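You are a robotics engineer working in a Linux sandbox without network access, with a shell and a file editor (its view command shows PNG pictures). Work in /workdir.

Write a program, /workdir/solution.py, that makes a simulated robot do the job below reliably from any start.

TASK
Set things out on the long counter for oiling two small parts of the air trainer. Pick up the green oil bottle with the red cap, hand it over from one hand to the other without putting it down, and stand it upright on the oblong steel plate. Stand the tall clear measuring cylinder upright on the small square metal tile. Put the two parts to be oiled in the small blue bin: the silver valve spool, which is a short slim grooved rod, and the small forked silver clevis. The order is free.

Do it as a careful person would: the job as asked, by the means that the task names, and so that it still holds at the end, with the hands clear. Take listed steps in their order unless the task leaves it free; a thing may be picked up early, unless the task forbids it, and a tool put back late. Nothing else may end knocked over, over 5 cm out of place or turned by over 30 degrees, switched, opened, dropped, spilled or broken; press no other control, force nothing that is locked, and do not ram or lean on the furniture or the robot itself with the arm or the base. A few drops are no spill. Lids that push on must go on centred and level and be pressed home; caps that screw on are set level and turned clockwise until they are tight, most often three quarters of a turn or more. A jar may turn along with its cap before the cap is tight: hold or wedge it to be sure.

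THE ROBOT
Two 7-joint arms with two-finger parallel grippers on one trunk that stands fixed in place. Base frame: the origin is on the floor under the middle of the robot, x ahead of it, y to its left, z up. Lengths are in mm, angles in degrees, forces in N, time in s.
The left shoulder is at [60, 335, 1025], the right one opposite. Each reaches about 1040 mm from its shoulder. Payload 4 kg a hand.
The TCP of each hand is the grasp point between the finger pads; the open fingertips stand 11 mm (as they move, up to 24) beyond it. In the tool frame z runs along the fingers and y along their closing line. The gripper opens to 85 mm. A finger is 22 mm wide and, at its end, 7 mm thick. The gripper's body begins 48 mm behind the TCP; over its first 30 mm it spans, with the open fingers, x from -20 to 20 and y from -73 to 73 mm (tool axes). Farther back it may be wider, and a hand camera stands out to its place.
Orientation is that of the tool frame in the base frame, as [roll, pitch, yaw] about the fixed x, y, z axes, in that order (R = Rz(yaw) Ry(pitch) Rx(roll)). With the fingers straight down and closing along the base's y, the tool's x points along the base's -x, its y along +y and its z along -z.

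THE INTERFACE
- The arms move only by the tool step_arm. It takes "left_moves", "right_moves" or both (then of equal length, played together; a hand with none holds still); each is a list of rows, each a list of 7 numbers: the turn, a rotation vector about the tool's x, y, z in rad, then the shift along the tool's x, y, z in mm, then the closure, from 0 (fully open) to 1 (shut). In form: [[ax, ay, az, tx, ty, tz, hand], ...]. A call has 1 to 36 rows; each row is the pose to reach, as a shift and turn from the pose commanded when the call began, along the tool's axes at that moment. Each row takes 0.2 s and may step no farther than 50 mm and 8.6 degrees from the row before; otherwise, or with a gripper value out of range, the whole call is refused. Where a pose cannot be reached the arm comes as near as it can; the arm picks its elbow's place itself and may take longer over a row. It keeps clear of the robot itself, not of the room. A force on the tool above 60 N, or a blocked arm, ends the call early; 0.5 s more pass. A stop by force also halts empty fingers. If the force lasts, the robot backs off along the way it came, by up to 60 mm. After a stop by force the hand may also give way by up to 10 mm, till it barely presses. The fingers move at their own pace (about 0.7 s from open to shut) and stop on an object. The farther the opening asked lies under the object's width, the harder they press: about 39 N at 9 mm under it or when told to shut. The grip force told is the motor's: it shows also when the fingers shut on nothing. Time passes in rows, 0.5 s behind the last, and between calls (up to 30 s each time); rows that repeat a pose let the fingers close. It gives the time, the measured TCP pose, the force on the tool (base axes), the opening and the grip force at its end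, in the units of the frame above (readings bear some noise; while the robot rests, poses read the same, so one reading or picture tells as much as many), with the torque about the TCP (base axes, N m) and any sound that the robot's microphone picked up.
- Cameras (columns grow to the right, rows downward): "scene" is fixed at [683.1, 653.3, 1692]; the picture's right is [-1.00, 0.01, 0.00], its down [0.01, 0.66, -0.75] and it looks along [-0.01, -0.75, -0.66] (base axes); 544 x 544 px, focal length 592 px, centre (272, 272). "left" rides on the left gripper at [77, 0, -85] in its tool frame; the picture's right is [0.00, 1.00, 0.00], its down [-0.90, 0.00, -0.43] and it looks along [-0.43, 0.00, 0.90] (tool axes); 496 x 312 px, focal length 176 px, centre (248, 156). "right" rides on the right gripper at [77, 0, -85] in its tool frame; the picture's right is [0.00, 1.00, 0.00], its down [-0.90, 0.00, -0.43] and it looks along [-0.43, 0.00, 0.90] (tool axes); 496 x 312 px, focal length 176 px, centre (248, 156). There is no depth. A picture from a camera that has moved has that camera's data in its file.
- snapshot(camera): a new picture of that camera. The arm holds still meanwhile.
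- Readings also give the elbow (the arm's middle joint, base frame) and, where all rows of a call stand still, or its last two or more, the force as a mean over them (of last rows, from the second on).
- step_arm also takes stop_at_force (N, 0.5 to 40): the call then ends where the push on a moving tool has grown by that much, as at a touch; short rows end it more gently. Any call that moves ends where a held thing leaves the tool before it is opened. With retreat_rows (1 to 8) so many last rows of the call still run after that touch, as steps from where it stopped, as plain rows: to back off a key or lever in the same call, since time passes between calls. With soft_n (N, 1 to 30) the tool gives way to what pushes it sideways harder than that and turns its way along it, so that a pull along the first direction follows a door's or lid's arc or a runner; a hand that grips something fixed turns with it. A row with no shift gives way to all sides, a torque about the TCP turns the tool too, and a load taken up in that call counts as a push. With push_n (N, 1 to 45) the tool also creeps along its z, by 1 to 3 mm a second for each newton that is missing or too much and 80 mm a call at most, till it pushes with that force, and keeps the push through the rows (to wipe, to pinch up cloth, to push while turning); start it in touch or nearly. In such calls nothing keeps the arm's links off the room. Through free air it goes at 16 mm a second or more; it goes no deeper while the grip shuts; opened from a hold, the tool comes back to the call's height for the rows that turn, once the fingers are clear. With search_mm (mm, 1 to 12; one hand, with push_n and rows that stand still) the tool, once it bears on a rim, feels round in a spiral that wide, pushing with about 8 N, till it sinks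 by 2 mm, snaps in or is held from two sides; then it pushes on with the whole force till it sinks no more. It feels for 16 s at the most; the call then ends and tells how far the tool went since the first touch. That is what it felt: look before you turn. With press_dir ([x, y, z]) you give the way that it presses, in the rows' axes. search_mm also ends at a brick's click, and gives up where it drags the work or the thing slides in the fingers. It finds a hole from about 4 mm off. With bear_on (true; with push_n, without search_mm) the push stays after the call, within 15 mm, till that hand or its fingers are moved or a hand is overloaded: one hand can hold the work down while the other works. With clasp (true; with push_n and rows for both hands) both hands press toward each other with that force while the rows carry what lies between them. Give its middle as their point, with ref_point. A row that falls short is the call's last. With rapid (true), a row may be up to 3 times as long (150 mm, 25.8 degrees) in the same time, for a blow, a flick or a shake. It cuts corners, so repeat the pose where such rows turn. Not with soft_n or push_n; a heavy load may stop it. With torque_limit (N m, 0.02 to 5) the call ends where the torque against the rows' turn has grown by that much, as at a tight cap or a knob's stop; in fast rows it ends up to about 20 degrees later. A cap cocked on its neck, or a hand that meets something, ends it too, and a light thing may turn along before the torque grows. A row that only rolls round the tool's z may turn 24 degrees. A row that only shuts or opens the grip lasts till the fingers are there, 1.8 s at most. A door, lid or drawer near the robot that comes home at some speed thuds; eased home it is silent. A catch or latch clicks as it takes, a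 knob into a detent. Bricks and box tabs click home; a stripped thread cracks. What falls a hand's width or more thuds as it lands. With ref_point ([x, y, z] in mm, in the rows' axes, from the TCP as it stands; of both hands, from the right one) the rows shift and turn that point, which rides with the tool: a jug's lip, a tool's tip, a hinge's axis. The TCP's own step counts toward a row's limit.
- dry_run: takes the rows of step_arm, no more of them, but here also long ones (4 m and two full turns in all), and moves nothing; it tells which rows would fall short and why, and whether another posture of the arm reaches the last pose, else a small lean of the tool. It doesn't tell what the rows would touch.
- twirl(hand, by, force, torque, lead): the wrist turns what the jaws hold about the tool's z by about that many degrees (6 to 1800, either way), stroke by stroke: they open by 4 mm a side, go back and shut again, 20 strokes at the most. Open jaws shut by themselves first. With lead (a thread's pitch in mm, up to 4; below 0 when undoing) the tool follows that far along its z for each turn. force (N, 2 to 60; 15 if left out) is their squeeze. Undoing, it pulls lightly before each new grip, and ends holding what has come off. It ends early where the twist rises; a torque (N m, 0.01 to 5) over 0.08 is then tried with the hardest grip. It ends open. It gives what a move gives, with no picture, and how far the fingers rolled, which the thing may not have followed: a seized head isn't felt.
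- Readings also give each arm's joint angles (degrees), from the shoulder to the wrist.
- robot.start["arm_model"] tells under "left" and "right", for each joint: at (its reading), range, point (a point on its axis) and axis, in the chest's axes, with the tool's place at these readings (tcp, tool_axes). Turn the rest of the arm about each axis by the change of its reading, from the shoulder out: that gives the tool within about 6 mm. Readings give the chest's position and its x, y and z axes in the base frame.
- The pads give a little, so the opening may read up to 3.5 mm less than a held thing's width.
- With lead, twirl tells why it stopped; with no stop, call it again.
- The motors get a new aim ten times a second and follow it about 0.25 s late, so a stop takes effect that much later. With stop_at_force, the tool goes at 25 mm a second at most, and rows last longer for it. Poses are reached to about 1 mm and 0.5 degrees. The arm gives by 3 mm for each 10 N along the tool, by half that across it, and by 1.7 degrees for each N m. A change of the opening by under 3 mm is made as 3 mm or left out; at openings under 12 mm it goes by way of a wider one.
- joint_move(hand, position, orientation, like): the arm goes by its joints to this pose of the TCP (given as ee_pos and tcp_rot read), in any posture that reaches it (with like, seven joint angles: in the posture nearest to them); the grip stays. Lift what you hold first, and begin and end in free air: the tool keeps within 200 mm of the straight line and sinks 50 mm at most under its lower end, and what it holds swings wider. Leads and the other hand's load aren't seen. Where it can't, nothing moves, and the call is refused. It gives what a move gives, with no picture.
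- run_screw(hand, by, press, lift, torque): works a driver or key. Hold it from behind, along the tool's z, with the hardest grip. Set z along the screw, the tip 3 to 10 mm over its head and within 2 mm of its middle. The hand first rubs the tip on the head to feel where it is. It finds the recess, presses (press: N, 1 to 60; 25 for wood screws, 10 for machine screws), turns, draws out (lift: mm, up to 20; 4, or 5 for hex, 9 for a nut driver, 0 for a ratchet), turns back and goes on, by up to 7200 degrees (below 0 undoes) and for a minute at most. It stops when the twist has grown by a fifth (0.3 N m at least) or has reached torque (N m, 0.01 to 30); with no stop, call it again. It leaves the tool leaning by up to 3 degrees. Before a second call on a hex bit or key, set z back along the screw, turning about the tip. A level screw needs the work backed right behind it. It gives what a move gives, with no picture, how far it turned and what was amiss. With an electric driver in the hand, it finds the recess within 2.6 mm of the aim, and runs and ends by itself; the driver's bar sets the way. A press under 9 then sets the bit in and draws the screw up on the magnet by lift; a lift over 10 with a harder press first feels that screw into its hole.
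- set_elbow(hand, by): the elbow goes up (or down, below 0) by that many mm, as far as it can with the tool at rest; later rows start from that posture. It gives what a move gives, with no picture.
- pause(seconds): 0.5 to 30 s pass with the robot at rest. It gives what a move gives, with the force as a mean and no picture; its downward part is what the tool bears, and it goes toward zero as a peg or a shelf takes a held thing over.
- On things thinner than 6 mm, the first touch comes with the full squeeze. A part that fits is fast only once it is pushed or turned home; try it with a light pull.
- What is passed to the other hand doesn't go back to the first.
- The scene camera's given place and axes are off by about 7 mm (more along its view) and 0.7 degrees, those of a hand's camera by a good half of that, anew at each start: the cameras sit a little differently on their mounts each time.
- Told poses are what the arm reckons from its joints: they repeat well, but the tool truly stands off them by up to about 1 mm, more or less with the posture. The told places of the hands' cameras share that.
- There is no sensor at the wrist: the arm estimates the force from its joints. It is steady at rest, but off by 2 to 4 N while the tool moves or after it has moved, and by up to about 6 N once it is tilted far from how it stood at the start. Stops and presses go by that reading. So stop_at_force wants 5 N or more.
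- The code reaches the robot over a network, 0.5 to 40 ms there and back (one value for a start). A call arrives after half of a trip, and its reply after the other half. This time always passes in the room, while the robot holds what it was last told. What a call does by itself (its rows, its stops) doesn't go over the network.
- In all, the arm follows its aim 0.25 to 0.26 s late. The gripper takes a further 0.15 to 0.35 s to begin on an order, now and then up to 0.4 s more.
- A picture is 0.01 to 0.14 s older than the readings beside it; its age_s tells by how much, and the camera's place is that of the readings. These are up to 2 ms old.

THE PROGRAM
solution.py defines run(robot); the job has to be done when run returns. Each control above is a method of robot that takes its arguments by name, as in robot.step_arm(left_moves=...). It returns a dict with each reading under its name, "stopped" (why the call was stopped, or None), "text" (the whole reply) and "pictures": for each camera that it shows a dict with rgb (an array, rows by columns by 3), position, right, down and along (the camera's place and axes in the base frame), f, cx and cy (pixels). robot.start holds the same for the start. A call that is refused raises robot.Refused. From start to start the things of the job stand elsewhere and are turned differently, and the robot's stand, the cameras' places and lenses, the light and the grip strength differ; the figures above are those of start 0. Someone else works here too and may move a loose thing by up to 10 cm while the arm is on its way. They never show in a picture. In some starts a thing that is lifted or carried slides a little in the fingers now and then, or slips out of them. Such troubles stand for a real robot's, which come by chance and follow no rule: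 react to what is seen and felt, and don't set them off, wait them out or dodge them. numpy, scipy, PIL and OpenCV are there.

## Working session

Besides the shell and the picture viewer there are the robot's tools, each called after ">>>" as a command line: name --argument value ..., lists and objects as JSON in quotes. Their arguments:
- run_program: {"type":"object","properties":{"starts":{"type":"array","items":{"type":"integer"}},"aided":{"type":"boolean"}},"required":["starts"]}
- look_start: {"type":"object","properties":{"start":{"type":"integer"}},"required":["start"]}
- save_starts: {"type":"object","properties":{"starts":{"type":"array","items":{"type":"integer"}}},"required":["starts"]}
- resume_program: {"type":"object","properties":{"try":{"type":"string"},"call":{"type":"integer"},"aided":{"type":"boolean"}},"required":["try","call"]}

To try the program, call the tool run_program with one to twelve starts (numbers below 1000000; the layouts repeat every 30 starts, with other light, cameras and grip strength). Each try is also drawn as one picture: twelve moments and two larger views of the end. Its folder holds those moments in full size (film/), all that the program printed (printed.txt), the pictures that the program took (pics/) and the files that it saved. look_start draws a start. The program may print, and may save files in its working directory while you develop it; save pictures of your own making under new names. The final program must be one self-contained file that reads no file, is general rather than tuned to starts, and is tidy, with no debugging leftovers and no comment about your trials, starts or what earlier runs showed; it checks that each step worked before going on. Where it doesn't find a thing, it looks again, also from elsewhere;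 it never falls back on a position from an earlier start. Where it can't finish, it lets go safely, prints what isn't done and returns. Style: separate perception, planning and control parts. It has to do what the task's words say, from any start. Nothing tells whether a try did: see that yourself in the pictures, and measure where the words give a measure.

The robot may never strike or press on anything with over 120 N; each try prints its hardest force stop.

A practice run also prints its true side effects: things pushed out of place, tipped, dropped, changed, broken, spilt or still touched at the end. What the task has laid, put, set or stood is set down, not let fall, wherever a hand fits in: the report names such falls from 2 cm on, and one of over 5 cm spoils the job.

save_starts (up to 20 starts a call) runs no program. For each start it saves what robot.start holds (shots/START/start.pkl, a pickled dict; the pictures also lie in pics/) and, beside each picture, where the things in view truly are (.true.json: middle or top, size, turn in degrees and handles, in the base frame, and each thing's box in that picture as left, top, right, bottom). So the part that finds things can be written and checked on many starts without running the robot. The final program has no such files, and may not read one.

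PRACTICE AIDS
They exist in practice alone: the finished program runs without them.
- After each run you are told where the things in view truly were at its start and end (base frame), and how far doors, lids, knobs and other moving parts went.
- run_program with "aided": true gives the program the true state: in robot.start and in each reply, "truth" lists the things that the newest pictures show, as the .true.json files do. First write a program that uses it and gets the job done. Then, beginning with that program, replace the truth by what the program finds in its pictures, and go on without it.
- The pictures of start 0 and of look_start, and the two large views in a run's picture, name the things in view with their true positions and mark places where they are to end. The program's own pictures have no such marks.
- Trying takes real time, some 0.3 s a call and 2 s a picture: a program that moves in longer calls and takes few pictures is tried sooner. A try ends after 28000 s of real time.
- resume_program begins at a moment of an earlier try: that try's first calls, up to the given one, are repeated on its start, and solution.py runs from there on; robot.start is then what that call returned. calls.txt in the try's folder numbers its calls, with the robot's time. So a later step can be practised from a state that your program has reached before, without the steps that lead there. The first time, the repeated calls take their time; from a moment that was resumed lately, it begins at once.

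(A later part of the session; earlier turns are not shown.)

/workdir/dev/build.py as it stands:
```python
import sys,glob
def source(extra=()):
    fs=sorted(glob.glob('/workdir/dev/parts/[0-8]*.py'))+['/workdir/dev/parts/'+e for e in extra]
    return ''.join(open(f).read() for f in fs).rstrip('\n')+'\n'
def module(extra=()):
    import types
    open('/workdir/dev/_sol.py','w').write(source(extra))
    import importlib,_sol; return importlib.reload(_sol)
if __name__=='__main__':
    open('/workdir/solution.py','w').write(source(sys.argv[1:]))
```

>>> run_program --starts '[132,133,134,135,136,137,138,139,172,174,176,178]' --aided true

```text
start 132: the program ran to its end; ended at 446 s after 405 calls; force stops 0; side effects: none; picture: runs/030_start132/film.png
truly, at the start (base frame, mm): air tool oil can middle [489.0, -401.0, 985.0], turned -20.0 degrees; steel slide plate middle [835.0, -37.0, 906.0], turned 141.0 degrees; measuring cylinder middle [508.0, -97.0, 985.0], turned -42.0 degrees; polished metal tile middle [681.0, 25.0, 904.0], turned 70.0 degrees; valve spool middle [780.0, 208.0, 983.0], turned -90.0 degrees; bin blue top [480.0, 157.0, 903.0], turned -37.0 degrees; rod clevis middle [660.0, -238.0, 910.0], turned -73.0 degrees; parts bin middle [480.0, 157.0, 925.0], turned -37.0 degrees
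truly, at the end (base frame, mm): air tool oil can middle [834.0, -38.0, 997.0], turned -67.0 degrees; steel slide plate middle [835.0, -37.0, 906.0], turned 141.0 degrees; measuring cylinder middle [682.0, 25.0, 994.0], turned -47.0 degrees; polished metal tile middle [681.0, 25.0, 904.0], turned 70.0 degrees; valve spool middle [493.0, 173.0, 911.0], turned -37.0 degrees; bin blue top [480.0, 157.0, 903.0], turned -37.0 degrees; rod clevis middle [475.0, 140.0, 913.0], turned -82.0 degrees; counter reset button middle [703.0, 470.0, 1108.0], slid to -0.0 (shut 0.0, open 5.0); relay box stop button middle [703.0, 525.0, 1108.0], slid to -0.0 (shut 0.0, open 5.0); parts bin middle [480.0, 157.0, 925.0], turned -37.0 degrees; relay box start button middle [703.0, 580.0, 1108.0], slid to -0.0 (shut 0.0, open 5.0)
truly, parts that move: counter reset button slides from 0 (shut) to 5 (open) mm: -0 at the start, -0 to -0 on the way, -0 at the end; relay box stop button slides from 0 (shut) to 5 (open) mm: -0 at the start, -0 to -0 on the way, -0 at the end; relay box start button slides from 0 (shut) to 5 (open) mm: -0 at the start, -0 to -0 on the way, -0 at the end; air motor lever turns from -28 (shut) to 28 (open) degrees: 0 at the start, 0 to 0 on the way, 0 at the end; fourth cupboard left door turns from 0 (shut) to 100 (open) degrees: 0 at the start, 0 to 0 on the way, 0 at the end
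17 cylinder l 33 
64 bottle l 18 
  call 142 slid bottle to 87
173 clevis r 24 
  call 202 step_arm stopped in row 16 (right hand): the held thing left the tool; the commanded pose is now th
Planning anew: the right hand has no hold of the clevis.
226 clevis l 27 
  call 251 step_arm stopped in row 9 (left hand): the held thing left the tool; the commanded pose is now the 
Planning anew: the left hand has no hold of the clevis.
276 clevis l 24 
350 spool l 0 
calls 406 looks 76 cpu 130

start 133: the program ran to its end; ended at 421 s after 356 calls; force stops 0; side effects: none; picture: runs/030_start133/film.png
truly, at the start (base frame, mm): air tool oil can middle [643.0, -292.0, 985.0], turned -6.0 degrees; steel slide plate middle [746.0, -81.0, 906.0], turned -19.0 degrees; measuring cylinder middle [556.0, -356.0, 985.0], turned 174.0 degrees; polished metal tile middle [843.0, 55.0, 904.0], turned 162.0 degrees; valve spool middle [905.0, 320.0, 983.0], turned -90.0 degrees; bin blue top [456.0, 120.0, 903.0], turned 0.0 degrees; rod clevis middle [465.0, -17.0, 910.0], turned -83.0 degrees; parts bin middle [456.0, 120.0, 925.0], turned 0.0 degrees
truly, at the end (base frame, mm): air tool oil can middle [746.0, -81.0, 997.0], turned -154.0 degrees; steel slide plate middle [746.0, -81.0, 906.0], turned -19.0 degrees; measuring cylinder middle [842.0, 56.0, 994.0], turned 179.0 degrees; polished metal tile middle [843.0, 55.0, 904.0], turned 162.0 degrees; valve spool middle [460.0, 124.0, 911.0], turned 135.0 degrees; bin blue top [456.0, 120.0, 903.0], turned 0.0 degrees; rod clevis middle [441.0, 100.0, 913.0], turned -46.0 degrees; counter reset button middle [703.0, 470.0, 1108.0], slid to -0.0 (shut 0.0, open 5.0); relay box stop button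 middle [703.0, 525.0, 1108.0], slid to -0.0 (shut 0.0, open 5.0); relay box start button middle [703.0, 580.0, 1108.0], slid to -0.0 (shut 0.0, open 5.0); parts bin middle [456.0, 120.0, 925.0], turned 0.0 degrees
truly, parts that move: counter reset button slides from 0 (shut) to 5 (open) mm: -0 at the start, -0 to -0 on the way, -0 at the end; relay box stop button slides from 0 (shut) to 5 (open) mm: -0 at the start, -0 to -0 on the way, -0 at the end; relay box start button slides from 0 (shut) to 5 (open) mm: -0 at the start, -0 to -0 on the way, -0 at the end; drop weight latch handle turns from 0 (shut) to 90 (open) degrees: 0 at the start, 0 to 0 on the way, 0 at the end; relay box power switch turns from 0 (shut) to 90 (open) degrees: 0 at the start, 0 to 0 on the way, 0 at the end; air trainer valve lever turns from -28 (shut) to 28 (open) degrees: -28 at the start, -28 to -28 on the way, -28 at the end; fourth cupboard right door turns from 0 (shut) to 100 (open) degrees: 0 at the start, 0 to 0 on the way, 0 at the end; fourth cupboard left door turns from 0 (shut) to 100 (open) degrees: 0 at the start, 0 to 0 on the way, 0 at the end
17 bottle r 19 
129 cylinder l 36 
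192 clevis r 19 
  call 207 moved clevis [-27.9 -75.8   0. ]
Planning anew: the clevis isn't where it was.
211 clevis l 23 
274 spool l -1 
calls 357 looks 76 cpu 155

start 134: the program ran to its end; ended at 360 s after 291 calls; force stops 0; side effects: none; picture: runs/030_start134/film.png
truly, at the start (base frame, mm): air tool oil can middle [460.0, -188.0, 985.0], turned 24.0 degrees; steel slide plate middle [866.0, -238.0, 906.0], turned 68.0 degrees; measuring cylinder middle [680.0, -330.0, 985.0], turned -35.0 degrees; polished metal tile middle [834.0, 30.0, 904.0], turned 13.0 degrees; valve spool middle [728.0, 320.0, 983.0], turned -90.0 degrees; bin blue top [660.0, 150.0, 903.0], turned -28.0 degrees; rod clevis middle [518.0, 106.0, 910.0], turned 81.0 degrees; parts bin middle [660.0, 150.0, 925.0], turned -28.0 degrees
truly, at the end (base frame, mm): air tool oil can middle [866.0, -239.0, 997.0], turned -49.0 degrees; steel slide plate middle [866.0, -238.0, 906.0], turned 68.0 degrees; measuring cylinder middle [834.0, 30.0, 994.0], turned -31.0 degrees; polished metal tile middle [834.0, 30.0, 904.0], turned 14.0 degrees; valve spool middle [649.0, 125.0, 911.0], turned -28.0 degrees; bin blue top [660.0, 150.0, 903.0], turned -28.0 degrees; rod clevis middle [671.0, 161.0, 913.0], turned 18.0 degrees; counter reset button middle [703.0, 470.0, 1108.0], slid to -0.0 (shut 0.0, open 5.0); relay box stop button middle [703.0, 525.0, 1108.0], slid to -0.0 (shut 0.0, open 5.0); relay box start button middle [703.0, 580.0, 1108.0], slid to -0.0 (shut 0.0, open 5.0)
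truly, parts that move: counter reset button slides from 0 (shut) to 5 (open) mm: -0 at the start, -0 to -0 on the way, -0 at the end; relay box stop button slides from 0 (shut) to 5 (open) mm: -0 at the start, -0 to -0 on the way, -0 at the end; relay box start button slides from 0 (shut) to 5 (open) mm: -0 at the start, -0 to -0 on the way, -0 at the end; fourth cupboard left door turns from 0 (shut) to 100 (open) degrees: 0 at the start, 0 to 0 on the way, 0 at the end
17 cylinder l 35 
72 bottle l 19 
172 clevis l 20 
236 spool l 8 
calls 292 looks 60 cpu 143

start 135: the program ran to its end; ended at 340 s after 282 calls; force stops 0; side effects: none; picture: runs/030_start135/film.png
truly, at the start (base frame, mm): air tool oil can middle [659.0, -400.0, 985.0], turned -89.0 degrees; steel slide plate middle [855.0, -279.0, 906.0], turned 134.0 degrees; measuring cylinder middle [696.0, -232.0, 985.0], turned -45.0 degrees; polished metal tile middle [537.0, 51.0, 904.0], turned 13.0 degrees; valve spool middle [780.0, 191.0, 983.0], turned -90.0 degrees; bin blue top [775.0, 25.0, 903.0], turned 27.0 degrees; rod clevis middle [543.0, -206.0, 910.0], turned 133.0 degrees
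truly, at the end (base frame, mm): air tool oil can middle [855.0, -280.0, 997.0], turned -162.0 degrees; steel slide plate middle [855.0, -279.0, 906.0], turned 134.0 degrees; measuring cylinder middle [539.0, 52.0, 994.0], turned -45.0 degrees; polished metal tile middle [537.0, 51.0, 904.0], turned 13.0 degrees; valve spool middle [739.0, 4.0, 911.0], turned -63.0 degrees; bin blue top [775.0, 25.0, 903.0], turned 27.0 degrees; rod clevis middle [796.0, 41.0, 913.0], turned 113.0 degrees; counter reset button middle [703.0, 420.0, 1108.0], slid to -0.0 (shut 0.0, open 5.0); relay box stop button middle [703.0, 475.0, 1108.0], slid to -0.0 (shut 0.0, open 5.0); relay box start button middle [703.0, 530.0, 1108.0], slid to -0.0 (shut 0.0, open 5.0); relay box power switch middle [709.0, 610.0, 1148.0], turned to 0.0 degrees (shut 0.0, open 90.0)
truly, parts that move: counter reset button slides from 0 (shut) to 5 (open) mm: -0 at the start, -0 to -0 on the way, -0 at the end; relay box stop button slides from 0 (shut) to 5 (open) mm: -0 at the start, -0 to -0 on the way, -0 at the end; relay box start button slides from 0 (shut) to 5 (open) mm: -0 at the start, -0 to -0 on the way, -0 at the end; relay box power switch turns from 0 (shut) to 90 (open) degrees: 0 at the start, 0 to 0 on the way, 0 at the end; fourth cupboard right door turns from 0 (shut) to 100 (open) degrees: 0 at the start, 0 to 0 on the way, 0 at the end
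17 cylinder r 33 
68 bottle l 7 
160 clevis r 3 
  call 200 WRONG spool [-1.5 -5.9  0. ] tilt 0
  call 206 moved clevis [ 5.4 10.   0. ]
206 spool l -15 
  call 277 moved spool [-23.5 -13.    0. ]
calls 283 looks 57 cpu 123

start 136: the program ran to its end; ended at 320 s after 315 calls; force stops 0; side effects: none; picture: runs/030_start136/film.png
truly, at the start (base frame, mm): air tool oil can middle [456.0, -273.0, 985.0], turned 18.0 degrees; steel slide plate middle [888.0, -71.0, 906.0], turned -132.0 degrees; measuring cylinder middle [628.0, -194.0, 985.0], turned 55.0 degrees; polished metal tile middle [512.0, 59.0, 904.0], turned -62.0 degrees; valve spool middle [780.0, 324.0, 983.0], turned -90.0 degrees; bin blue top [577.0, 267.0, 903.0], turned -163.0 degrees; rod clevis middle [688.0, 81.0, 910.0], turned 107.0 degrees; parts bin middle [577.0, 267.0, 925.0], turned -163.0 degrees; power supply box middle [776.0, 325.0, 937.0], turned -98.0 degrees
truly, at the end (base frame, mm): air tool oil can middle [886.0, -69.0, 997.0], turned -58.0 degrees; steel slide plate middle [888.0, -71.0, 906.0], turned -132.0 degrees; measuring cylinder middle [514.0, 60.0, 994.0], turned 29.0 degrees; polished metal tile middle [512.0, 59.0, 904.0], turned -62.0 degrees; valve spool middle [568.0, 290.0, 911.0], turned -163.0 degrees; bin blue top [576.0, 268.0, 903.0], turned -163.0 degrees; rod clevis middle [586.0, 252.0, 913.0], turned 152.0 degrees; counter reset button middle [703.0, 520.0, 1108.0], slid to -0.0 (shut 0.0, open 5.0); parts bin middle [576.0, 268.0, 925.0], turned -163.0 degrees; relay box stop button middle [703.0, 575.0, 1108.0], slid to -0.0 (shut 0.0, open 5.0); relay box start button middle [703.0, 630.0, 1108.0], slid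 to -0.0 (shut 0.0, open 5.0)
truly, parts that move: counter reset button slides from 0 (shut) to 5 (open) mm: -0 at the start, -0 to -0 on the way, -0 at the end; relay box stop button slides from 0 (shut) to 5 (open) mm: -0 at the start, -0 to -0 on the way, -0 at the end; relay box start button slides from 0 (shut) to 5 (open) mm: -0 at the start, -0 to -0 on the way, -0 at the end; air motor lever turns from -28 (shut) to 28 (open) degrees: 0 at the start, 0 to 0 on the way, 0 at the end; fourth cupboard left door turns from 0 (shut) to 100 (open) degrees: 0 at the start, 0 to 0 on the way, 0 at the end
17 cylinder l 32 
64 bottle l 14 
173 clevis l 22 
  call 199 moved supply [6.  9.2 0. ]
245 spool l 7 
calls 316 looks 66 cpu 112

start 137: the program ran to its end; ended at 350 s after 321 calls; force stops 0; side effects: none; picture: runs/030_start137/film.png
truly, at the start (base frame, mm): air tool oil can middle [878.0, -279.0, 985.0], turned -65.0 degrees; steel slide plate middle [894.0, 74.0, 906.0], turned 151.0 degrees; measuring cylinder middle [639.0, -152.0, 985.0], turned 99.0 degrees; polished metal tile middle [665.0, -61.0, 904.0], turned -68.0 degrees; valve spool middle [820.0, 370.0, 983.0], turned -90.0 degrees; bin blue top [461.0, 68.0, 903.0], turned 75.0 degrees; rod clevis middle [647.0, 65.0, 910.0], turned -88.0 degrees; parts bin middle [461.0, 68.0, 925.0], turned 75.0 degrees
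truly, at the end (base frame, mm): air tool oil can middle [893.0, 74.0, 997.0], turned 22.0 degrees; steel slide plate middle [894.0, 74.0, 906.0], turned 151.0 degrees; measuring cylinder middle [665.0, -59.0, 994.0], turned 106.0 degrees; polished metal tile middle [665.0, -61.0, 904.0], turned -68.0 degrees; valve spool middle [467.0, 90.0, 911.0], turned 164.0 degrees; bin blue top [461.0, 68.0, 903.0], turned 75.0 degrees; rod clevis middle [460.0, 51.0, 913.0], turned -60.0 degrees; counter reset button middle [703.0, 520.0, 1108.0], slid to -0.0 (shut 0.0, open 5.0); relay box stop button middle [703.0, 575.0, 1108.0], slid to -0.0 (shut 0.0, open 5.0); relay box start button middle [703.0, 630.0, 1108.0], slid to -0.0 (shut 0.0, open 5.0)
truly, parts that move: counter reset button slides from 0 (shut) to 5 (open) mm: -0 at the start, -0 to -0 on the way, -0 at the end; relay box stop button slides from 0 (shut) to 5 (open) mm: -0 at the start, -0 to -0 on the way, -0 at the end; relay box start button slides from 0 (shut) to 5 (open) mm: -0 at the start, -0 to -0 on the way, -0 at the end; shock absorber rod slides from 0 (shut) to 23 (open) mm: -0 at the start, -0 to -0 on the way, -0 at the end
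17 bottle r 14 
105 cylinder l 29 
144 clevis l 23 
206 spool l -2 
  call 227 step_arm stopped in row 7 (left hand): the held thing left the tool; the commanded pose is now the 
Planning anew: the left hand has no hold of the spool.
252 spool l 13 
  call 264 moved spool [-41.8 -33.2   0. ]
Planning anew: the spool isn't where it was.
268 spool l 13 
calls 322 looks 62 cpu 113

start 138: the program ran to its end; ended at 322 s after 309 calls; force stops 0; side effects: none; picture: runs/030_start138/film.png
truly, at the start (base frame, mm): air tool oil can middle [738.0, -332.0, 985.0], turned 131.0 degrees; steel slide plate middle [649.0, -72.0, 906.0], turned 49.0 degrees; measuring cylinder middle [564.0, -379.0, 985.0], turned -175.0 degrees; polished metal tile middle [800.0, -47.0, 904.0], turned 161.0 degrees; valve spool middle [701.0, 270.0, 983.0], turned -90.0 degrees; bin blue top [577.0, 103.0, 903.0], turned 42.0 degrees; rod clevis middle [564.0, -189.0, 910.0], turned 107.0 degrees; parts bin middle [577.0, 103.0, 925.0], turned 42.0 degrees
truly, at the end (base frame, mm): air tool oil can middle [650.0, -73.0, 997.0], turned -89.0 degrees; steel slide plate middle [649.0, -72.0, 906.0], turned 49.0 degrees; measuring cylinder middle [801.0, -48.0, 994.0], turned -170.0 degrees; polished metal tile middle [800.0, -47.0, 904.0], turned 161.0 degrees; valve spool middle [594.0, 116.0, 911.0], turned -49.0 degrees; bin blue top [577.0, 103.0, 903.0], turned 42.0 degrees; rod clevis middle [569.0, 88.0, 913.0], turned 87.0 degrees; counter reset button middle [703.0, 420.0, 1108.0], slid to -0.0 (shut 0.0, open 5.0); relay box stop button middle [703.0, 475.0, 1108.0], slid to -0.0 (shut 0.0, open 5.0); relay box start button middle [703.0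, 530.0, 1108.0], slid to -0.0 (shut 0.0, open 5.0); relay box power switch middle [709.0, 610.0, 1148.0], turned to 0.0 degrees (shut 0.0, open 90.0)
truly, parts that move: counter reset button slides from 0 (shut) to 5 (open) mm: -0 at the start, -0 to -0 on the way, -0 at the end; relay box stop button slides from 0 (shut) to 5 (open) mm: -0 at the start, -0 to -0 on the way, -0 at the end; relay box start button slides from 0 (shut) to 5 (open) mm: -0 at the start, -0 to -0 on the way, -0 at the end; relay box power switch turns from 0 (shut) to 90 (open) degrees: 0 at the start, 0 to 0 on the way, 0 at the end; fourth cupboard right door turns from 0 (shut) to 100 (open) degrees: 0 at the start, 0 to 0 on the way, 0 at the end; fourth cupboard left door turns from 0 (shut) to 100 (open) degrees: 0 at the start, 0 to 0 on the way, 0 at the end
17 cylinder l 36 
76 clevis l 20 
142 bottle r 15 
239 spool l 8 
calls 310 looks 65 cpu 113

start 139: the program ran to its end; ended at 375 s after 314 calls; force stops 0; side effects: none; picture: runs/030_start139/film.png
truly, at the start (base frame, mm): air tool oil can middle [475.0, -435.0, 985.0], turned -52.0 degrees; steel slide plate middle [739.0, -118.0, 906.0], turned -175.0 degrees; measuring cylinder middle [710.0, -371.0, 985.0], turned -70.0 degrees; polished metal tile middle [750.0, 71.0, 904.0], turned -46.0 degrees; valve spool middle [780.0, 268.0, 983.0], turned -90.0 degrees; bin blue top [554.0, -71.0, 903.0], turned -86.0 degrees; rod clevis middle [582.0, -305.0, 910.0], turned 169.0 degrees; parts bin middle [554.0, -71.0, 925.0], turned -86.0 degrees
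truly, at the end (base frame, mm): air tool oil can middle [738.0, -119.0, 997.0], turned -41.0 degrees; steel slide plate middle [739.0, -118.0, 906.0], turned -175.0 degrees; measuring cylinder middle [752.0, 71.0, 994.0], turned -67.0 degrees; polished metal tile middle [750.0, 71.0, 904.0], turned -46.0 degrees; valve spool middle [551.0, -47.0, 911.0], turned -176.0 degrees; bin blue top [554.0, -71.0, 903.0], turned -86.0 degrees; rod clevis middle [560.0, -89.0, 913.0], turned 139.0 degrees; counter reset button middle [703.0, 470.0, 1108.0], slid to -0.0 (shut 0.0, open 5.0); relay box stop button middle [703.0, 525.0, 1108.0], slid to -0.0 (shut 0.0, open 5.0); relay box start button middle [703.0, 580.0, 1108.0], slid to -0.0 (shut 0.0, open 5.0)
truly, parts that move: counter reset button slides from 0 (shut) to 5 (open) mm: -0 at the start, -0 to -0 on the way, -0 at the end; relay box stop button slides from 0 (shut) to 5 (open) mm: -0 at the start, -0 to -0 on the way, -0 at the end; relay box start button slides from 0 (shut) to 5 (open) mm: -0 at the start, -0 to -0 on the way, -0 at the end; shock absorber rod slides from 0 (shut) to 23 (open) mm: -0 at the start, -0 to -0 on the way, -0 at the end; fourth cupboard right door turns from 0 (shut) to 100 (open) degrees: 0 at the start, 0 to 0 on the way, 0 at the end
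17 cylinder r 35 
76 bottle l 14 
178 clevis r 20 
252 spool l 4 
calls 315 looks 66 cpu 153

start 172: the program ran to its end; ended at 389 s after 349 calls; force stops 0; side effects: none; picture: runs/030_start172/film.png
truly, at the start (base frame, mm): air tool oil can middle [595.0, -648.0, 985.0], turned -13.0 degrees; steel slide plate middle [695.0, -383.0, 906.0], turned -115.0 degrees; measuring cylinder middle [649.0, -89.0, 985.0], turned -69.0 degrees; polished metal tile middle [661.0, -249.0, 904.0], turned -22.0 degrees; valve spool middle [780.0, 196.0, 983.0], turned -90.0 degrees; bin blue top [480.0, -53.0, 903.0], turned 8.0 degrees; rod clevis middle [582.0, -153.0, 910.0], turned -104.0 degrees; parts bin middle [480.0, -53.0, 925.0], turned 8.0 degrees
truly, at the end (base frame, mm): air tool oil can middle [694.0, -383.0, 997.0], turned -24.0 degrees; steel slide plate middle [695.0, -383.0, 906.0], turned -115.0 degrees; measuring cylinder middle [662.0, -249.0, 994.0], turned -76.0 degrees; polished metal tile middle [661.0, -249.0, 904.0], turned -22.0 degrees; valve spool middle [453.0, -58.0, 911.0], turned -81.0 degrees; bin blue top [480.0, -53.0, 903.0], turned 8.0 degrees; rod clevis middle [495.0, -48.0, 913.0], turned -127.0 degrees; counter reset button middle [703.0, 420.0, 1108.0], slid to -0.0 (shut 0.0, open 5.0); relay box stop button middle [703.0, 475.0, 1108.0], slid to -0.0 (shut 0.0, open 5.0); relay box start button middle [703.0, 530.0, 1108.0], slid to -0.0 (shut 0.0, open 5.0); relay box power switch middle [709.0, 610.0, 1148.0], turned to 0.0 degrees (shut 0.0, open 90.0)
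truly, parts that move: counter reset button slides from 0 (shut) to 5 (open) mm: -0 at the start, -0 to -0 on the way, -0 at the end; relay box stop button slides from 0 (shut) to 5 (open) mm: -0 at the start, -0 to -0 on the way, -0 at the end; relay box start button slides from 0 (shut) to 5 (open) mm: -0 at the start, -0 to -0 on the way, -0 at the end; relay box power switch turns from 0 (shut) to 90 (open) degrees: 0 at the start, 0 to 0 on the way, 0 at the end
17 bottle r 15 aside
59 bottle l 15 
153 cylinder l 36 
209 clevis r 21 
278 spool l -1 
calls 350 looks 71 cpu 123

start 174: the program ran to its end; ended at 457 s after 390 calls; force stops 0; side effects: none; picture: runs/030_start174/film.png
truly, at the start (base frame, mm): air tool oil can middle [545.0, -267.0, 985.0], turned 179.0 degrees; steel slide plate middle [881.0, -305.0, 906.0], turned 37.0 degrees; measuring cylinder middle [715.0, -135.0, 985.0], turned 45.0 degrees; polished metal tile middle [888.0, 131.0, 904.0], turned -5.0 degrees; valve spool middle [839.0, 370.0, 983.0], turned -90.0 degrees; bin blue top [671.0, 165.0, 903.0], turned -92.0 degrees; rod clevis middle [476.0, -184.0, 910.0], turned -40.0 degrees; parts bin middle [671.0, 165.0, 925.0], turned -92.0 degrees
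truly, at the end (base frame, mm): air tool oil can middle [880.0, -308.0, 997.0], turned 104.0 degrees; steel slide plate middle [881.0, -305.0, 906.0], turned 37.0 degrees; measuring cylinder middle [887.0, 131.0, 994.0], turned 44.0 degrees; polished metal tile middle [888.0, 131.0, 904.0], turned -5.0 degrees; valve spool middle [704.0, 168.0, 911.0], turned -93.0 degrees; bin blue top [672.0, 168.0, 903.0], turned -93.0 degrees; rod clevis middle [676.0, 178.0, 913.0], turned -93.0 degrees; counter reset button middle [703.0, 520.0, 1108.0], slid to -0.0 (shut 0.0, open 5.0); relay box stop button middle [703.0, 575.0, 1108.0], slid to -0.0 (shut 0.0, open 5.0); relay box start button middle [703.0, 630.0, 1108.0], slid to -0.0 (shut 0.0, open 5.0)
truly, parts that move: counter reset button slides from 0 (shut) to 5 (open) mm: -0 at the start, -0 to -0 on the way, -0 at the end; relay box stop button slides from 0 (shut) to 5 (open) mm: -0 at the start, -0 to -0 on the way, -0 at the end; relay box start button slides from 0 (shut) to 5 (open) mm: -0 at the start, -0 to -0 on the way, -0 at the end; air motor lever turns from -28 (shut) to 28 (open) degrees: 0 at the start, 0 to 0 on the way, 0 at the end; shock absorber rod slides from 0 (shut) to 23 (open) mm: -0 at the start, -0 to -0 on the way, -0 at the end; fourth cupboard right door turns from 0 (shut) to 100 (open) degrees: 0 at the start, 0 to 0 on the way, 0 at the end; air trainer valve lever turns from -28 (shut) to 28 (open) degrees: -28 at the start, -28 to -28 on the way, -28 at the end
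17 bottle l 18 
104 cylinder l 36 
157 clevis l 28 
  call 174 WRONG clevis [  3.2 -90.4   0. ] tilt 0
Planning anew: the clevis isn't seen from close by.
198 clevis l 22 
Planning anew: the bin has moved, so the clevis may hang lower than reckoned.
263 clevis l 20 
  call 271 WRONG clevis [ 0.2 -8.1  0. ] tilt 0
320 spool l -0 
calls 391 looks 79 cpu 174

start 176: the program ran to its end; ended at 344 s after 350 calls; force stops 0; side effects: none; picture: runs/030_start176/film.png
truly, at the start (base frame, mm): air tool oil can middle [627.0, -597.0, 985.0], turned -46.0 degrees; steel slide plate middle [689.0, -300.0, 906.0], turned 63.0 degrees; measuring cylinder middle [552.0, -145.0, 985.0], turned -134.0 degrees; polished metal tile middle [774.0, 37.0, 904.0], turned 89.0 degrees; valve spool middle [907.0, 270.0, 983.0], turned -90.0 degrees; bin blue top [648.0, 16.0, 903.0], turned 98.0 degrees; rod clevis middle [455.0, -79.0, 910.0], turned 52.0 degrees; parts bin middle [648.0, 16.0, 925.0], turned 98.0 degrees
truly, at the end (base frame, mm): air tool oil can middle [692.0, -299.0, 997.0], turned 125.0 degrees; steel slide plate middle [689.0, -300.0, 906.0], turned 63.0 degrees; measuring cylinder middle [773.0, 37.0, 994.0], turned -112.0 degrees; polished metal tile middle [774.0, 37.0, 904.0], turned 89.0 degrees; valve spool middle [626.0, 11.0, 911.0], turned -81.0 degrees; bin blue top [648.0, 16.0, 903.0], turned 98.0 degrees; rod clevis middle [664.0, 21.0, 913.0], turned 54.0 degrees; relay box stop button middle [703.0, 475.0, 1108.0], slid to -0.0 (shut 0.0, open 5.0); relay box start button middle [703.0, 530.0, 1108.0], slid to -0.0 (shut 0.0, open 5.0)
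truly, parts that move: counter reset button slides from 0 (shut) to 5 (open) mm: -0 at the start, -0 to -0 on the way, -0 at the end; relay box stop button slides from 0 (shut) to 5 (open) mm: -0 at the start, -0 to -0 on the way, -0 at the end; relay box start button slides from 0 (shut) to 5 (open) mm: -0 at the start, -0 to -0 on the way, -0 at the end
17 cylinder l 36 
68 clevis r 34 
  call 83 moved clevis [32.6 46.5  0. ]
Planning anew: the clevis isn't where it was.
87 clevis r 34 
144 bottle r 7 
252 spool l -1 
calls 351 looks 74 cpu 119

start 178: the program ran to its end; ended at 344 s after 314 calls; force stops 0; side effects: none; picture: runs/030_start178/film.png
truly, at the start (base frame, mm): air tool oil can middle [534.0, -459.0, 985.0], turned 13.0 degrees; steel slide plate middle [882.0, -409.0, 906.0], turned -3.0 degrees; measuring cylinder middle [482.0, -235.0, 985.0], turned -150.0 degrees; polished metal tile middle [613.0, -229.0, 904.0], turned 77.0 degrees; valve spool middle [780.0, 198.0, 983.0], turned -90.0 degrees; bin blue top [465.0, 174.0, 903.0], turned -120.0 degrees; rod clevis middle [617.0, -353.0, 910.0], turned -86.0 degrees; parts bin middle [465.0, 174.0, 925.0], turned -120.0 degrees; power supply box middle [776.0, 198.0, 937.0], turned -98.0 degrees
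truly, at the end (base frame, mm): air tool oil can middle [881.0, -408.0, 997.0], turned -62.0 degrees; steel slide plate middle [882.0, -409.0, 906.0], turned -3.0 degrees; measuring cylinder middle [613.0, -229.0, 994.0], turned -143.0 degrees; polished metal tile middle [613.0, -229.0, 904.0], turned 77.0 degrees; valve spool middle [449.0, 152.0, 911.0], turned -30.0 degrees; bin blue top [464.0, 174.0, 903.0], turned -120.0 degrees; rod clevis middle [467.0, 189.0, 913.0], turned -75.0 degrees; counter reset button middle [703.0, 470.0, 1108.0], slid to -0.0 (shut 0.0, open 5.0); parts bin middle [464.0, 174.0, 925.0], turned -120.0 degrees; relay box stop button middle [703.0, 525.0, 1108.0], slid to -0.0 (shut 0.0, open 5.0); relay box start button middle [703.0, 580.0, 1108.0], slid to -0.0 (shut 0.0, open 5.0)
truly, parts that move: counter reset button slides from 0 (shut) to 5 (open) mm: -0 at the start, -0 to -0 on the way, -0 at the end; relay box stop button slides from 0 (shut) to 5 (open) mm: -0 at the start, -0 to -0 on the way, -0 at the end; relay box start button slides from 0 (shut) to 5 (open) mm: -0 at the start, -0 to -0 on the way, -0 at the end; air motor lever turns from -28 (shut) to 28 (open) degrees: 0 at the start, 0 to 0 on the way, 0 at the end; fourth cupboard left door turns from 0 (shut) to 100 (open) degrees: 0 at the start, 0 to 0 on the way, 0 at the end
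17 cylinder l 36 
64 bottle l 13 
157 clevis r 27 
231 spool l 0 
calls 315 looks 66 cpu 133
```

```bash
cd /workdir/dev; python3 build.py; python3 lint.py | head -5; cp /workdir/solution.py /workdir/dev/final_v1.py; wc -l /workdir/solution.py; awk 'length>120' /workdir/solution.py | wc -l; grep -n -i "truth\|pickle\|open(\|debug\|start[0-9]\|sleep\|TODO" /workdir/solution.py; grep -n "print(" /workdir/solution.py; tail -16 /workdir/solution.py
```

```text
2112 lines
unused def run
long function grasp 39
undefined set()
0 triple blanks
2111 /workdir/solution.py
0
2027:                print(f"Trying again: {setback}.")
2097:                print(f"Planning anew: {setback}.")
2107:        print(f"Giving up: {error!r}.")
2111:        print(f"Not done: the {name} isn't known to be set out on or in the {GOALS[name]}.")
            except Setback as setback:
                print(f"Planning anew: {setback}.")
                self.get_free()
                self.look()


def run(robot):
    job = Job(robot)
    try:
        job.do()
    except Exception as error:
        print(f"Giving up: {error!r}.")
        for hand in HANDS:
            job.let_down(hand)
    for name in job.undone():
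        print(f"Not done: the {name} isn't known to be set out on or in the {GOALS[name]}.")
```

>>> run_program --starts '[200,201,202,203,204,205,206,207,208,209]'

```text
start 200: the program ran to its end; ended at 325 s after 307 calls; force stops 0; side effects: none; picture: runs/031_start200/film.png
truly, at the start (base frame, mm): air tool oil can middle [718.0, -565.0, 985.0], turned 84.0 degrees; steel slide plate middle [828.0, -169.0, 906.0], turned 120.0 degrees; measuring cylinder middle [582.0, -346.0, 985.0], turned 100.0 degrees; polished metal tile middle [759.0, -33.0, 904.0], turned -68.0 degrees; valve spool middle [879.0, 320.0, 983.0], turned -90.0 degrees; bin blue top [521.0, 44.0, 903.0], turned -161.0 degrees; rod clevis middle [720.0, -236.0, 910.0], turned 65.0 degrees; parts bin middle [521.0, 44.0, 925.0], turned -161.0 degrees
truly, at the end (base frame, mm): air tool oil can middle [819.0, -160.0, 997.0], turned -160.0 degrees; steel slide plate middle [828.0, -169.0, 906.0], turned 120.0 degrees; measuring cylinder middle [758.0, -33.0, 994.0], turned 103.0 degrees; polished metal tile middle [759.0, -33.0, 904.0], turned -68.0 degrees; valve spool middle [484.0, 31.0, 911.0], turned -71.0 degrees; bin blue top [521.0, 44.0, 903.0], turned -161.0 degrees; rod clevis middle [531.0, 52.0, 913.0], turned 64.0 degrees
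truly, parts that move: counter reset button slides from 0 (shut) to 5 (open) mm: -0 at the start, -0 to -0 on the way, -0 at the end; relay box stop button slides from 0 (shut) to 5 (open) mm: -0 at the start, -0 to -0 on the way, -0 at the end

start 201: the program ran to its end; ended at 356 s after 299 calls; force stops 0; side effects: none; picture: runs/031_start201/film.png
truly, at the start (base frame, mm): air tool oil can middle [690.0, -450.0, 985.0], turned 32.0 degrees; steel slide plate middle [773.0, -266.0, 906.0], turned -122.0 degrees; measuring cylinder middle [645.0, -94.0, 985.0], turned -17.0 degrees; polished metal tile middle [660.0, 105.0, 904.0], turned 178.0 degrees; valve spool middle [780.0, 236.0, 983.0], turned -90.0 degrees; bin blue top [525.0, 191.0, 903.0], turned -4.0 degrees; rod clevis middle [516.0, -325.0, 910.0], turned -26.0 degrees; parts bin middle [525.0, 191.0, 925.0], turned -4.0 degrees; power supply box middle [776.0, 236.0, 937.0], turned -98.0 degrees
truly, at the end (base frame, mm): air tool oil can middle [780.0, -260.0, 997.0], turned 131.0 degrees; steel slide plate middle [773.0, -266.0, 906.0], turned -122.0 degrees; measuring cylinder middle [662.0, 104.0, 994.0], turned -9.0 degrees; polished metal tile middle [660.0, 105.0, 904.0], turned 178.0 degrees; valve spool middle [506.0, 172.0, 911.0], turned -50.0 degrees; bin blue top [525.0, 191.0, 903.0], turned -4.0 degrees; rod clevis middle [541.0, 200.0, 913.0], turned -49.0 degrees; counter reset button middle [703.0, 470.0, 1108.0], slid to -0.0 (shut 0.0, open 5.0); relay box stop button middle [703.0, 525.0, 1108.0], slid to -0.0 (shut 0.0, open 5.0); parts bin middle [525.0, 191.0, 925.0], turned -4.0 degrees; relay box start button middle [703.0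, 580.0, 1108.0], slid to -0.0 (shut 0.0, open 5.0)
truly, parts that move: counter reset button slides from 0 (shut) to 5 (open) mm: -0 at the start, -0 to -0 on the way, -0 at the end; relay box stop button slides from 0 (shut) to 5 (open) mm: -0 at the start, -0 to -0 on the way, -0 at the end; relay box start button slides from 0 (shut) to 5 (open) mm: -0 at the start, -0 to -0 on the way, -0 at the end; fourth cupboard right door turns from 0 (shut) to 100 (open) degrees: 0 at the start, 0 to 0 on the way, 0 at the end; fourth cupboard left door turns from 0 (shut) to 100 (open) degrees: 0 at the start, 0 to 0 on the way, 0 at the end; relay box power switch turns from 0 (shut) to 90 (open) degrees: 0 at the start, 0 to 0 on the way, 0 at the end

start 202: the program ran to its end; ended at 411 s after 350 calls; force stops 0; side effects: none; picture: runs/031_start202/film.png
truly, at the start (base frame, mm): air tool oil can middle [595.0, -648.0, 985.0], turned -13.0 degrees; steel slide plate middle [695.0, -383.0, 906.0], turned -115.0 degrees; measuring cylinder middle [649.0, -89.0, 985.0], turned -69.0 degrees; polished metal tile middle [661.0, -249.0, 904.0], turned -22.0 degrees; valve spool middle [780.0, 196.0, 983.0], turned -90.0 degrees; bin blue top [480.0, -53.0, 903.0], turned 8.0 degrees; rod clevis middle [582.0, -153.0, 910.0], turned -104.0 degrees; parts bin middle [480.0, -53.0, 925.0], turned 8.0 degrees; power supply box middle [776.0, 196.0, 937.0], turned -98.0 degrees
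truly, at the end (base frame, mm): air tool oil can middle [694.0, -382.0, 997.0], turned 44.0 degrees; steel slide plate middle [695.0, -383.0, 906.0], turned -115.0 degrees; measuring cylinder middle [662.0, -249.0, 994.0], turned -77.0 degrees; polished metal tile middle [661.0, -249.0, 904.0], turned -22.0 degrees; valve spool middle [456.0, -56.0, 911.0], turned -81.0 degrees; bin blue top [480.0, -53.0, 903.0], turned 8.0 degrees; rod clevis middle [496.0, -46.0, 913.0], turned -127.0 degrees; relay box stop button middle [703.0, 475.0, 1108.0], slid to -0.0 (shut 0.0, open 5.0); relay box start button middle [703.0, 530.0, 1108.0], slid to -0.0 (shut 0.0, open 5.0)
truly, parts that move: counter reset button slides from 0 (shut) to 5 (open) mm: -0 at the start, -0 to -0 on the way, -0 at the end; relay box stop button slides from 0 (shut) to 5 (open) mm: -0 at the start, -0 to -0 on the way, -0 at the end; relay box start button slides from 0 (shut) to 5 (open) mm: -0 at the start, -0 to -0 on the way, -0 at the end

start 203: the program ran to its end; ended at 308 s after 299 calls; force stops 0; side effects: none; picture: runs/031_start203/film.png
truly, at the start (base frame, mm): air tool oil can middle [809.0, -312.0, 985.0], turned -20.0 degrees; steel slide plate middle [691.0, -91.0, 906.0], turned 47.0 degrees; measuring cylinder middle [562.0, -178.0, 985.0], turned -34.0 degrees; polished metal tile middle [687.0, 201.0, 904.0], turned -14.0 degrees; valve spool middle [746.0, 370.0, 983.0], turned -90.0 degrees; bin blue top [480.0, 155.0, 903.0], turned 57.0 degrees; rod clevis middle [643.0, 94.0, 910.0], turned -130.0 degrees; parts bin middle [480.0, 155.0, 925.0], turned 57.0 degrees; power supply box middle [742.0, 370.0, 937.0], turned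 -98.0 degrees
truly, at the end (base frame, mm): air tool oil can middle [691.0, -92.0, 997.0], turned 44.0 degrees; steel slide plate middle [691.0, -91.0, 906.0], turned 47.0 degrees; measuring cylinder middle [686.0, 203.0, 994.0], turned -30.0 degrees; polished metal tile middle [687.0, 201.0, 904.0], turned -14.0 degrees; valve spool middle [468.0, 133.0, 911.0], turned -32.0 degrees; bin blue top [480.0, 155.0, 903.0], turned 57.0 degrees; rod clevis middle [492.0, 165.0, 913.0], turned -168.0 degrees; counter reset button middle [703.0, 520.0, 1108.0], slid to -0.0 (shut 0.0, open 5.0); parts bin middle [480.0, 155.0, 925.0], turned 57.0 degrees; relay box stop button middle [703.0, 575.0, 1108.0], slid to -0.0 (shut 0.0, open 5.0); relay box start button middle [703.0, 630.0, 1108.0], slid to -0.0 (shut 0.0, open 5.0)
truly, parts that move: counter reset button slides from 0 (shut) to 5 (open) mm: -0 at the start, -0 to -0 on the way, -0 at the end; relay box stop button slides from 0 (shut) to 5 (open) mm: -0 at the start, -0 to -0 on the way, -0 at the end; relay box start button slides from 0 (shut) to 5 (open) mm: -0 at the start, -0 to -0 on the way, -0 at the end; fourth cupboard left door turns from 0 (shut) to 100 (open) degrees: 0 at the start, 0 to 0 on the way, 0 at the end

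start 204: the program ran to its end; ended at 344 s after 290 calls; force stops 0; side effects: none; picture: runs/031_start204/film.png
truly, at the start (base frame, mm): air tool oil can middle [545.0, -267.0, 985.0], turned 179.0 degrees; steel slide plate middle [881.0, -305.0, 906.0], turned 37.0 degrees; measuring cylinder middle [715.0, -135.0, 985.0], turned 45.0 degrees; polished metal tile middle [888.0, 131.0, 904.0], turned -5.0 degrees; valve spool middle [839.0, 370.0, 983.0], turned -90.0 degrees; bin blue top [671.0, 165.0, 903.0], turned -92.0 degrees; rod clevis middle [476.0, -184.0, 910.0], turned -40.0 degrees; parts bin middle [671.0, 165.0, 925.0], turned -92.0 degrees
truly, at the end (base frame, mm): air tool oil can middle [883.0, -304.0, 997.0], turned 104.0 degrees; steel slide plate middle [881.0, -305.0, 906.0], turned 37.0 degrees; measuring cylinder middle [888.0, 132.0, 994.0], turned 45.0 degrees; polished metal tile middle [888.0, 131.0, 904.0], turned -5.0 degrees; valve spool middle [670.0, 186.0, 911.0], turned -2.0 degrees; bin blue top [671.0, 165.0, 903.0], turned -92.0 degrees; rod clevis middle [673.0, 148.0, 913.0], turned -47.0 degrees; counter reset button middle [703.0, 520.0, 1108.0], slid to -0.0 (shut 0.0, open 5.0); relay box stop button middle [703.0, 575.0, 1108.0], slid to -0.0 (shut 0.0, open 5.0); relay box start button middle [703.0, 630.0, 1108.0], slid to -0.0 (shut 0.0, open 5.0)
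truly, parts that move: counter reset button slides from 0 (shut) to 5 (open) mm: -0 at the start, -0 to -0 on the way, -0 at the end; relay box stop button slides from 0 (shut) to 5 (open) mm: -0 at the start, -0 to -0 on the way, -0 at the end; relay box start button slides from 0 (shut) to 5 (open) mm: -0 at the start, -0 to -0 on the way, -0 at the end; air motor lever turns from -28 (shut) to 28 (open) degrees: 0 at the start, 0 to 0 on the way, 0 at the end; relay box power switch turns from 0 (shut) to 90 (open) degrees: 0 at the start, 0 to 0 on the way, 0 at the end; fourth cupboard right door turns from 0 (shut) to 100 (open) degrees: 0 at the start, 0 to 0 on the way, 0 at the end; air trainer valve lever turns from -28 (shut) to 28 (open) degrees: -28 at the start, -28 to -28 on the way, -28 at the end

start 205: the program ran to its end; ended at 361 s after 318 calls; force stops 0; side effects: none; picture: runs/031_start205/film.png
truly, at the start (base frame, mm): air tool oil can middle [534.0, -395.0, 985.0], turned 69.0 degrees; steel slide plate middle [886.0, -221.0, 906.0], turned -129.0 degrees; measuring cylinder middle [583.0, -234.0, 985.0], turned 15.0 degrees; polished metal tile middle [855.0, -49.0, 904.0], turned -98.0 degrees; valve spool middle [875.0, 270.0, 983.0], turned -90.0 degrees; bin blue top [482.0, -80.0, 903.0], turned 71.0 degrees; rod clevis middle [700.0, -21.0, 910.0], turned -58.0 degrees; parts bin middle [482.0, -80.0, 925.0], turned 71.0 degrees; counter reset button middle [703.0, 420.0, 1108.0], slid to -0.0 (shut 0.0, open 5.0); relay box stop button middle [703.0, 475.0, 1108.0], slid to -0.0 (shut 0.0, open 5.0)
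truly, at the end (base frame, mm): air tool oil can middle [888.0, -221.0, 997.0], turned 5.0 degrees; steel slide plate middle [886.0, -221.0, 906.0], turned -129.0 degrees; measuring cylinder middle [856.0, -50.0, 994.0], turned 8.0 degrees; polished metal tile middle [855.0, -49.0, 904.0], turned -98.0 degrees; valve spool middle [490.0, -61.0, 911.0], turned -19.0 degrees; bin blue top [481.0, -81.0, 903.0], turned 70.0 degrees; rod clevis middle [480.0, -99.0, 913.0], turned -65.0 degrees; counter reset button middle [703.0, 420.0, 1108.0], slid to -0.0 (shut 0.0, open 5.0); relay box stop button middle [703.0, 475.0, 1108.0], slid to -0.0 (shut 0.0, open 5.0); relay box start button middle [703.0, 530.0, 1108.0], slid to -0.0 (shut 0.0, open 5.0); relay box power switch middle [709.0, 610.0, 1148.0], turned to 0.0 degrees (shut 0.0, open 90.0)
truly, parts that move: counter reset button slides from 0 (shut) to 5 (open) mm: -0 at the start, -0 to -0 on the way, -0 at the end; relay box stop button slides from 0 (shut) to 5 (open) mm: -0 at the start, -0 to -0 on the way, -0 at the end; relay box start button slides from 0 (shut) to 5 (open) mm: -0 at the start, -0 to -0 on the way, -0 at the end; relay box power switch turns from 0 (shut) to 90 (open) degrees: 0 at the start, 0 to 0 on the way, 0 at the end; air trainer valve lever turns from -28 (shut) to 28 (open) degrees: -28 at the start, -28 to -28 on the way, -28 at the end
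Planning anew: the load has slid too far in the left hand.

start 206: the program ran to its end; ended at 376 s after 334 calls; force stops 0; side effects: none; picture: runs/031_start206/film.png
truly, at the start (base frame, mm): air tool oil can middle [627.0, -597.0, 985.0], turned -46.0 degrees; steel slide plate middle [689.0, -300.0, 906.0], turned 63.0 degrees; measuring cylinder middle [552.0, -145.0, 985.0], turned -134.0 degrees; polished metal tile middle [774.0, 37.0, 904.0], turned 89.0 degrees; valve spool middle [907.0, 270.0, 983.0], turned -90.0 degrees; bin blue top [648.0, 16.0, 903.0], turned 98.0 degrees; rod clevis middle [455.0, -79.0, 910.0], turned 52.0 degrees; parts bin middle [648.0, 16.0, 925.0], turned 98.0 degrees
truly, at the end (base frame, mm): air tool oil can middle [690.0, -299.0, 997.0], turned 133.0 degrees; steel slide plate middle [689.0, -300.0, 906.0], turned 63.0 degrees; measuring cylinder middle [773.0, 38.0, 994.0], turned -112.0 degrees; polished metal tile middle [774.0, 37.0, 904.0], turned 89.0 degrees; valve spool middle [627.0, 11.0, 911.0], turned -82.0 degrees; bin blue top [648.0, 15.0, 903.0], turned 99.0 degrees; rod clevis middle [663.0, 19.0, 913.0], turned 54.0 degrees; relay box stop button middle [703.0, 475.0, 1108.0], slid to -0.0 (shut 0.0, open 5.0); relay box start button middle [703.0, 530.0, 1108.0], slid to -0.0 (shut 0.0, open 5.0)
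truly, parts that move: counter reset button slides from 0 (shut) to 5 (open) mm: -0 at the start, -0 to -0 on the way, -0 at the end; relay box stop button slides from 0 (shut) to 5 (open) mm: -0 at the start, -0 to -0 on the way, -0 at the end; relay box start button slides from 0 (shut) to 5 (open) mm: -0 at the start, -0 to -0 on the way, -0 at the end

start 207: the program ran to its end; ended at 399 s after 387 calls; force stops 0; side effects: none; picture: runs/031_start207/film.png
truly, at the start (base frame, mm): air tool oil can middle [504.0, -423.0, 985.0], turned 121.0 degrees; steel slide plate middle [779.0, -100.0, 906.0], turned 66.0 degrees; measuring cylinder middle [543.0, -306.0, 985.0], turned -50.0 degrees; polished metal tile middle [751.0, 43.0, 904.0], turned 103.0 degrees; valve spool middle [691.0, 320.0, 983.0], turned -90.0 degrees; bin blue top [489.0, 184.0, 903.0], turned 108.0 degrees; rod clevis middle [535.0, -12.0, 910.0], turned 72.0 degrees; parts bin middle [489.0, 184.0, 925.0], turned 108.0 degrees; power supply box middle [687.0, 321.0, 937.0], turned -98.0 degrees; counter reset button middle [703.0, 470.0, 1108.0], slid to -0.0 (shut 0.0, open 5.0)
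truly, at the end (base frame, mm): air tool oil can middle [780.0, -100.0, 997.0], turned 135.0 degrees; steel slide plate middle [779.0, -100.0, 906.0], turned 66.0 degrees; measuring cylinder middle [751.0, 44.0, 994.0], turned -50.0 degrees; polished metal tile middle [751.0, 43.0, 904.0], turned 103.0 degrees; valve spool middle [473.0, 181.0, 911.0], turned -72.0 degrees; bin blue top [488.0, 185.0, 903.0], turned 107.0 degrees; rod clevis middle [503.0, 196.0, 913.0], turned 62.0 degrees; counter reset button middle [703.0, 470.0, 1108.0], slid to -0.0 (shut 0.0, open 5.0); parts bin middle [488.0, 185.0, 925.0], turned 107.0 degrees; relay box stop button middle [703.0, 525.0, 1108.0], slid to -0.0 (shut 0.0, open 5.0); relay box start button middle [703.0, 580.0, 1108.0], slid to -0.0 (shut 0.0, open 5.0); power supply box middle [687.0, 321.0, 937.0], turned -98.0 degrees
truly, parts that move: counter reset button slides from 0 (shut) to 5 (open) mm: -0 at the start, -0 to -0 on the way, -0 at the end; relay box stop button slides from 0 (shut) to 5 (open) mm: -0 at the start, -0 to -0 on the way, -0 at the end; relay box start button slides from 0 (shut) to 5 (open) mm: -0 at the start, -0 to -0 on the way, -0 at the end; fourth cupboard left door turns from 0 (shut) to 100 (open) degrees: 0 at the start, 0 to 0 on the way, 0 at the end
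Planning anew: the load has slid too far in the left hand.
Planning anew: the clevis isn't where it was.
Planning anew: the bin has moved, so the clevis may hang lower than reckoned.

start 208: the program ran to its end; ended at 474 s after 401 calls; force stops 0; side effects: none; picture: runs/031_start208/film.png
truly, at the start (base frame, mm): air tool oil can middle [534.0, -459.0, 985.0], turned 13.0 degrees; steel slide plate middle [882.0, -409.0, 906.0], turned -3.0 degrees; measuring cylinder middle [482.0, -235.0, 985.0], turned -150.0 degrees; polished metal tile middle [613.0, -229.0, 904.0], turned 77.0 degrees; valve spool middle [780.0, 198.0, 983.0], turned -90.0 degrees; bin blue top [465.0, 174.0, 903.0], turned -120.0 degrees; rod clevis middle [617.0, -353.0, 910.0], turned -86.0 degrees; parts bin middle [465.0, 174.0, 925.0], turned -120.0 degrees
truly, at the end (base frame, mm): air tool oil can middle [882.0, -408.0, 997.0], turned -81.0 degrees; steel slide plate middle [882.0, -409.0, 906.0], turned -3.0 degrees; measuring cylinder middle [613.0, -232.0, 994.0], turned -143.0 degrees; polished metal tile middle [613.0, -229.0, 904.0], turned 77.0 degrees; valve spool middle [454.0, 151.0, 911.0], turned -30.0 degrees; bin blue top [465.0, 174.0, 903.0], turned -120.0 degrees; rod clevis middle [470.0, 189.0, 913.0], turned -74.0 degrees; counter reset button middle [703.0, 470.0, 1108.0], slid to -0.0 (shut 0.0, open 5.0); parts bin middle [465.0, 174.0, 925.0], turned -120.0 degrees; relay box stop button middle [703.0, 525.0, 1108.0], slid to -0.0 (shut 0.0, open 5.0); relay box start button middle [703.0, 580.0, 1108.0], slid to -0.0 (shut 0.0, open 5.0)
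truly, parts that move: counter reset button slides from 0 (shut) to 5 (open) mm: -0 at the start, -0 to -0 on the way, -0 at the end; relay box stop button slides from 0 (shut) to 5 (open) mm: -0 at the start, -0 to -0 on the way, -0 at the end; relay box start button slides from 0 (shut) to 5 (open) mm: -0 at the start, -0 to -0 on the way, -0 at the end; air motor lever turns from -28 (shut) to 28 (open) degrees: 0 at the start, 0 to 0 on the way, 0 at the end; fourth cupboard left door turns from 0 (shut) to 100 (open) degrees: 0 at the start, 0 to 0 on the way, 0 at the end
Planning anew: the load has slid too far in the left hand.
Planning anew: the left hand has no hold of the spool.

start 209: the program ran to its end; ended at 348 s after 308 calls; force stops 0; side effects: none; picture: runs/031_start209/film.png
truly, at the start (base frame, mm): air tool oil can middle [483.0, -514.0, 985.0], turned -38.0 degrees; steel slide plate middle [659.0, -230.0, 906.0], turned 52.0 degrees; measuring cylinder middle [527.0, -214.0, 985.0], turned -69.0 degrees; polished metal tile middle [693.0, 114.0, 904.0], turned 134.0 degrees; valve spool middle [672.0, 270.0, 983.0], turned -90.0 degrees; bin blue top [494.0, 171.0, 903.0], turned 53.0 degrees; rod clevis middle [487.0, -83.0, 910.0], turned 75.0 degrees; parts bin middle [494.0, 171.0, 925.0], turned 53.0 degrees; power supply box middle [668.0, 271.0, 937.0], turned -98.0 degrees; counter reset button middle [703.0, 420.0, 1108.0], slid to -0.0 (shut 0.0, open 5.0)
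truly, at the end (base frame, mm): air tool oil can middle [659.0, -231.0, 997.0], turned 174.0 degrees; steel slide plate middle [659.0, -230.0, 906.0], turned 52.0 degrees; measuring cylinder middle [694.0, 114.0, 994.0], turned -39.0 degrees; polished metal tile middle [693.0, 114.0, 904.0], turned 134.0 degrees; valve spool middle [510.0, 172.0, 911.0], turned -81.0 degrees; bin blue top [494.0, 171.0, 903.0], turned 53.0 degrees; rod clevis middle [475.0, 169.0, 913.0], turned 100.0 degrees; counter reset button middle [703.0, 420.0, 1108.0], slid to -0.0 (shut 0.0, open 5.0); relay box stop button middle [703.0, 475.0, 1108.0], slid to -0.0 (shut 0.0, open 5.0); relay box start button middle [703.0, 530.0, 1108.0], slid to -0.0 (shut 0.0, open 5.0); parts bin middle [494.0, 171.0, 925.0], turned 53.0 degrees; power supply box middle [668.0, 271.0, 937.0], turned -98.0 degrees; valve body middle [672.0, -530.0, 917.0], turned -90.0 degrees
truly, parts that move: counter reset button slides from 0 (shut) to 5 (open) mm: -0 at the start, -0 to -0 on the way, -0 at the end; relay box stop button slides from 0 (shut) to 5 (open) mm: -0 at the start, -0 to -0 on the way, -0 at the end; relay box start button slides from 0 (shut) to 5 (open) mm: -0 at the start, -0 to -0 on the way, -0 at the end; fourth cupboard left door turns from 0 (shut) to 100 (open) degrees: 0 at the start, 0 to 0 on the way, 0 at the end
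```

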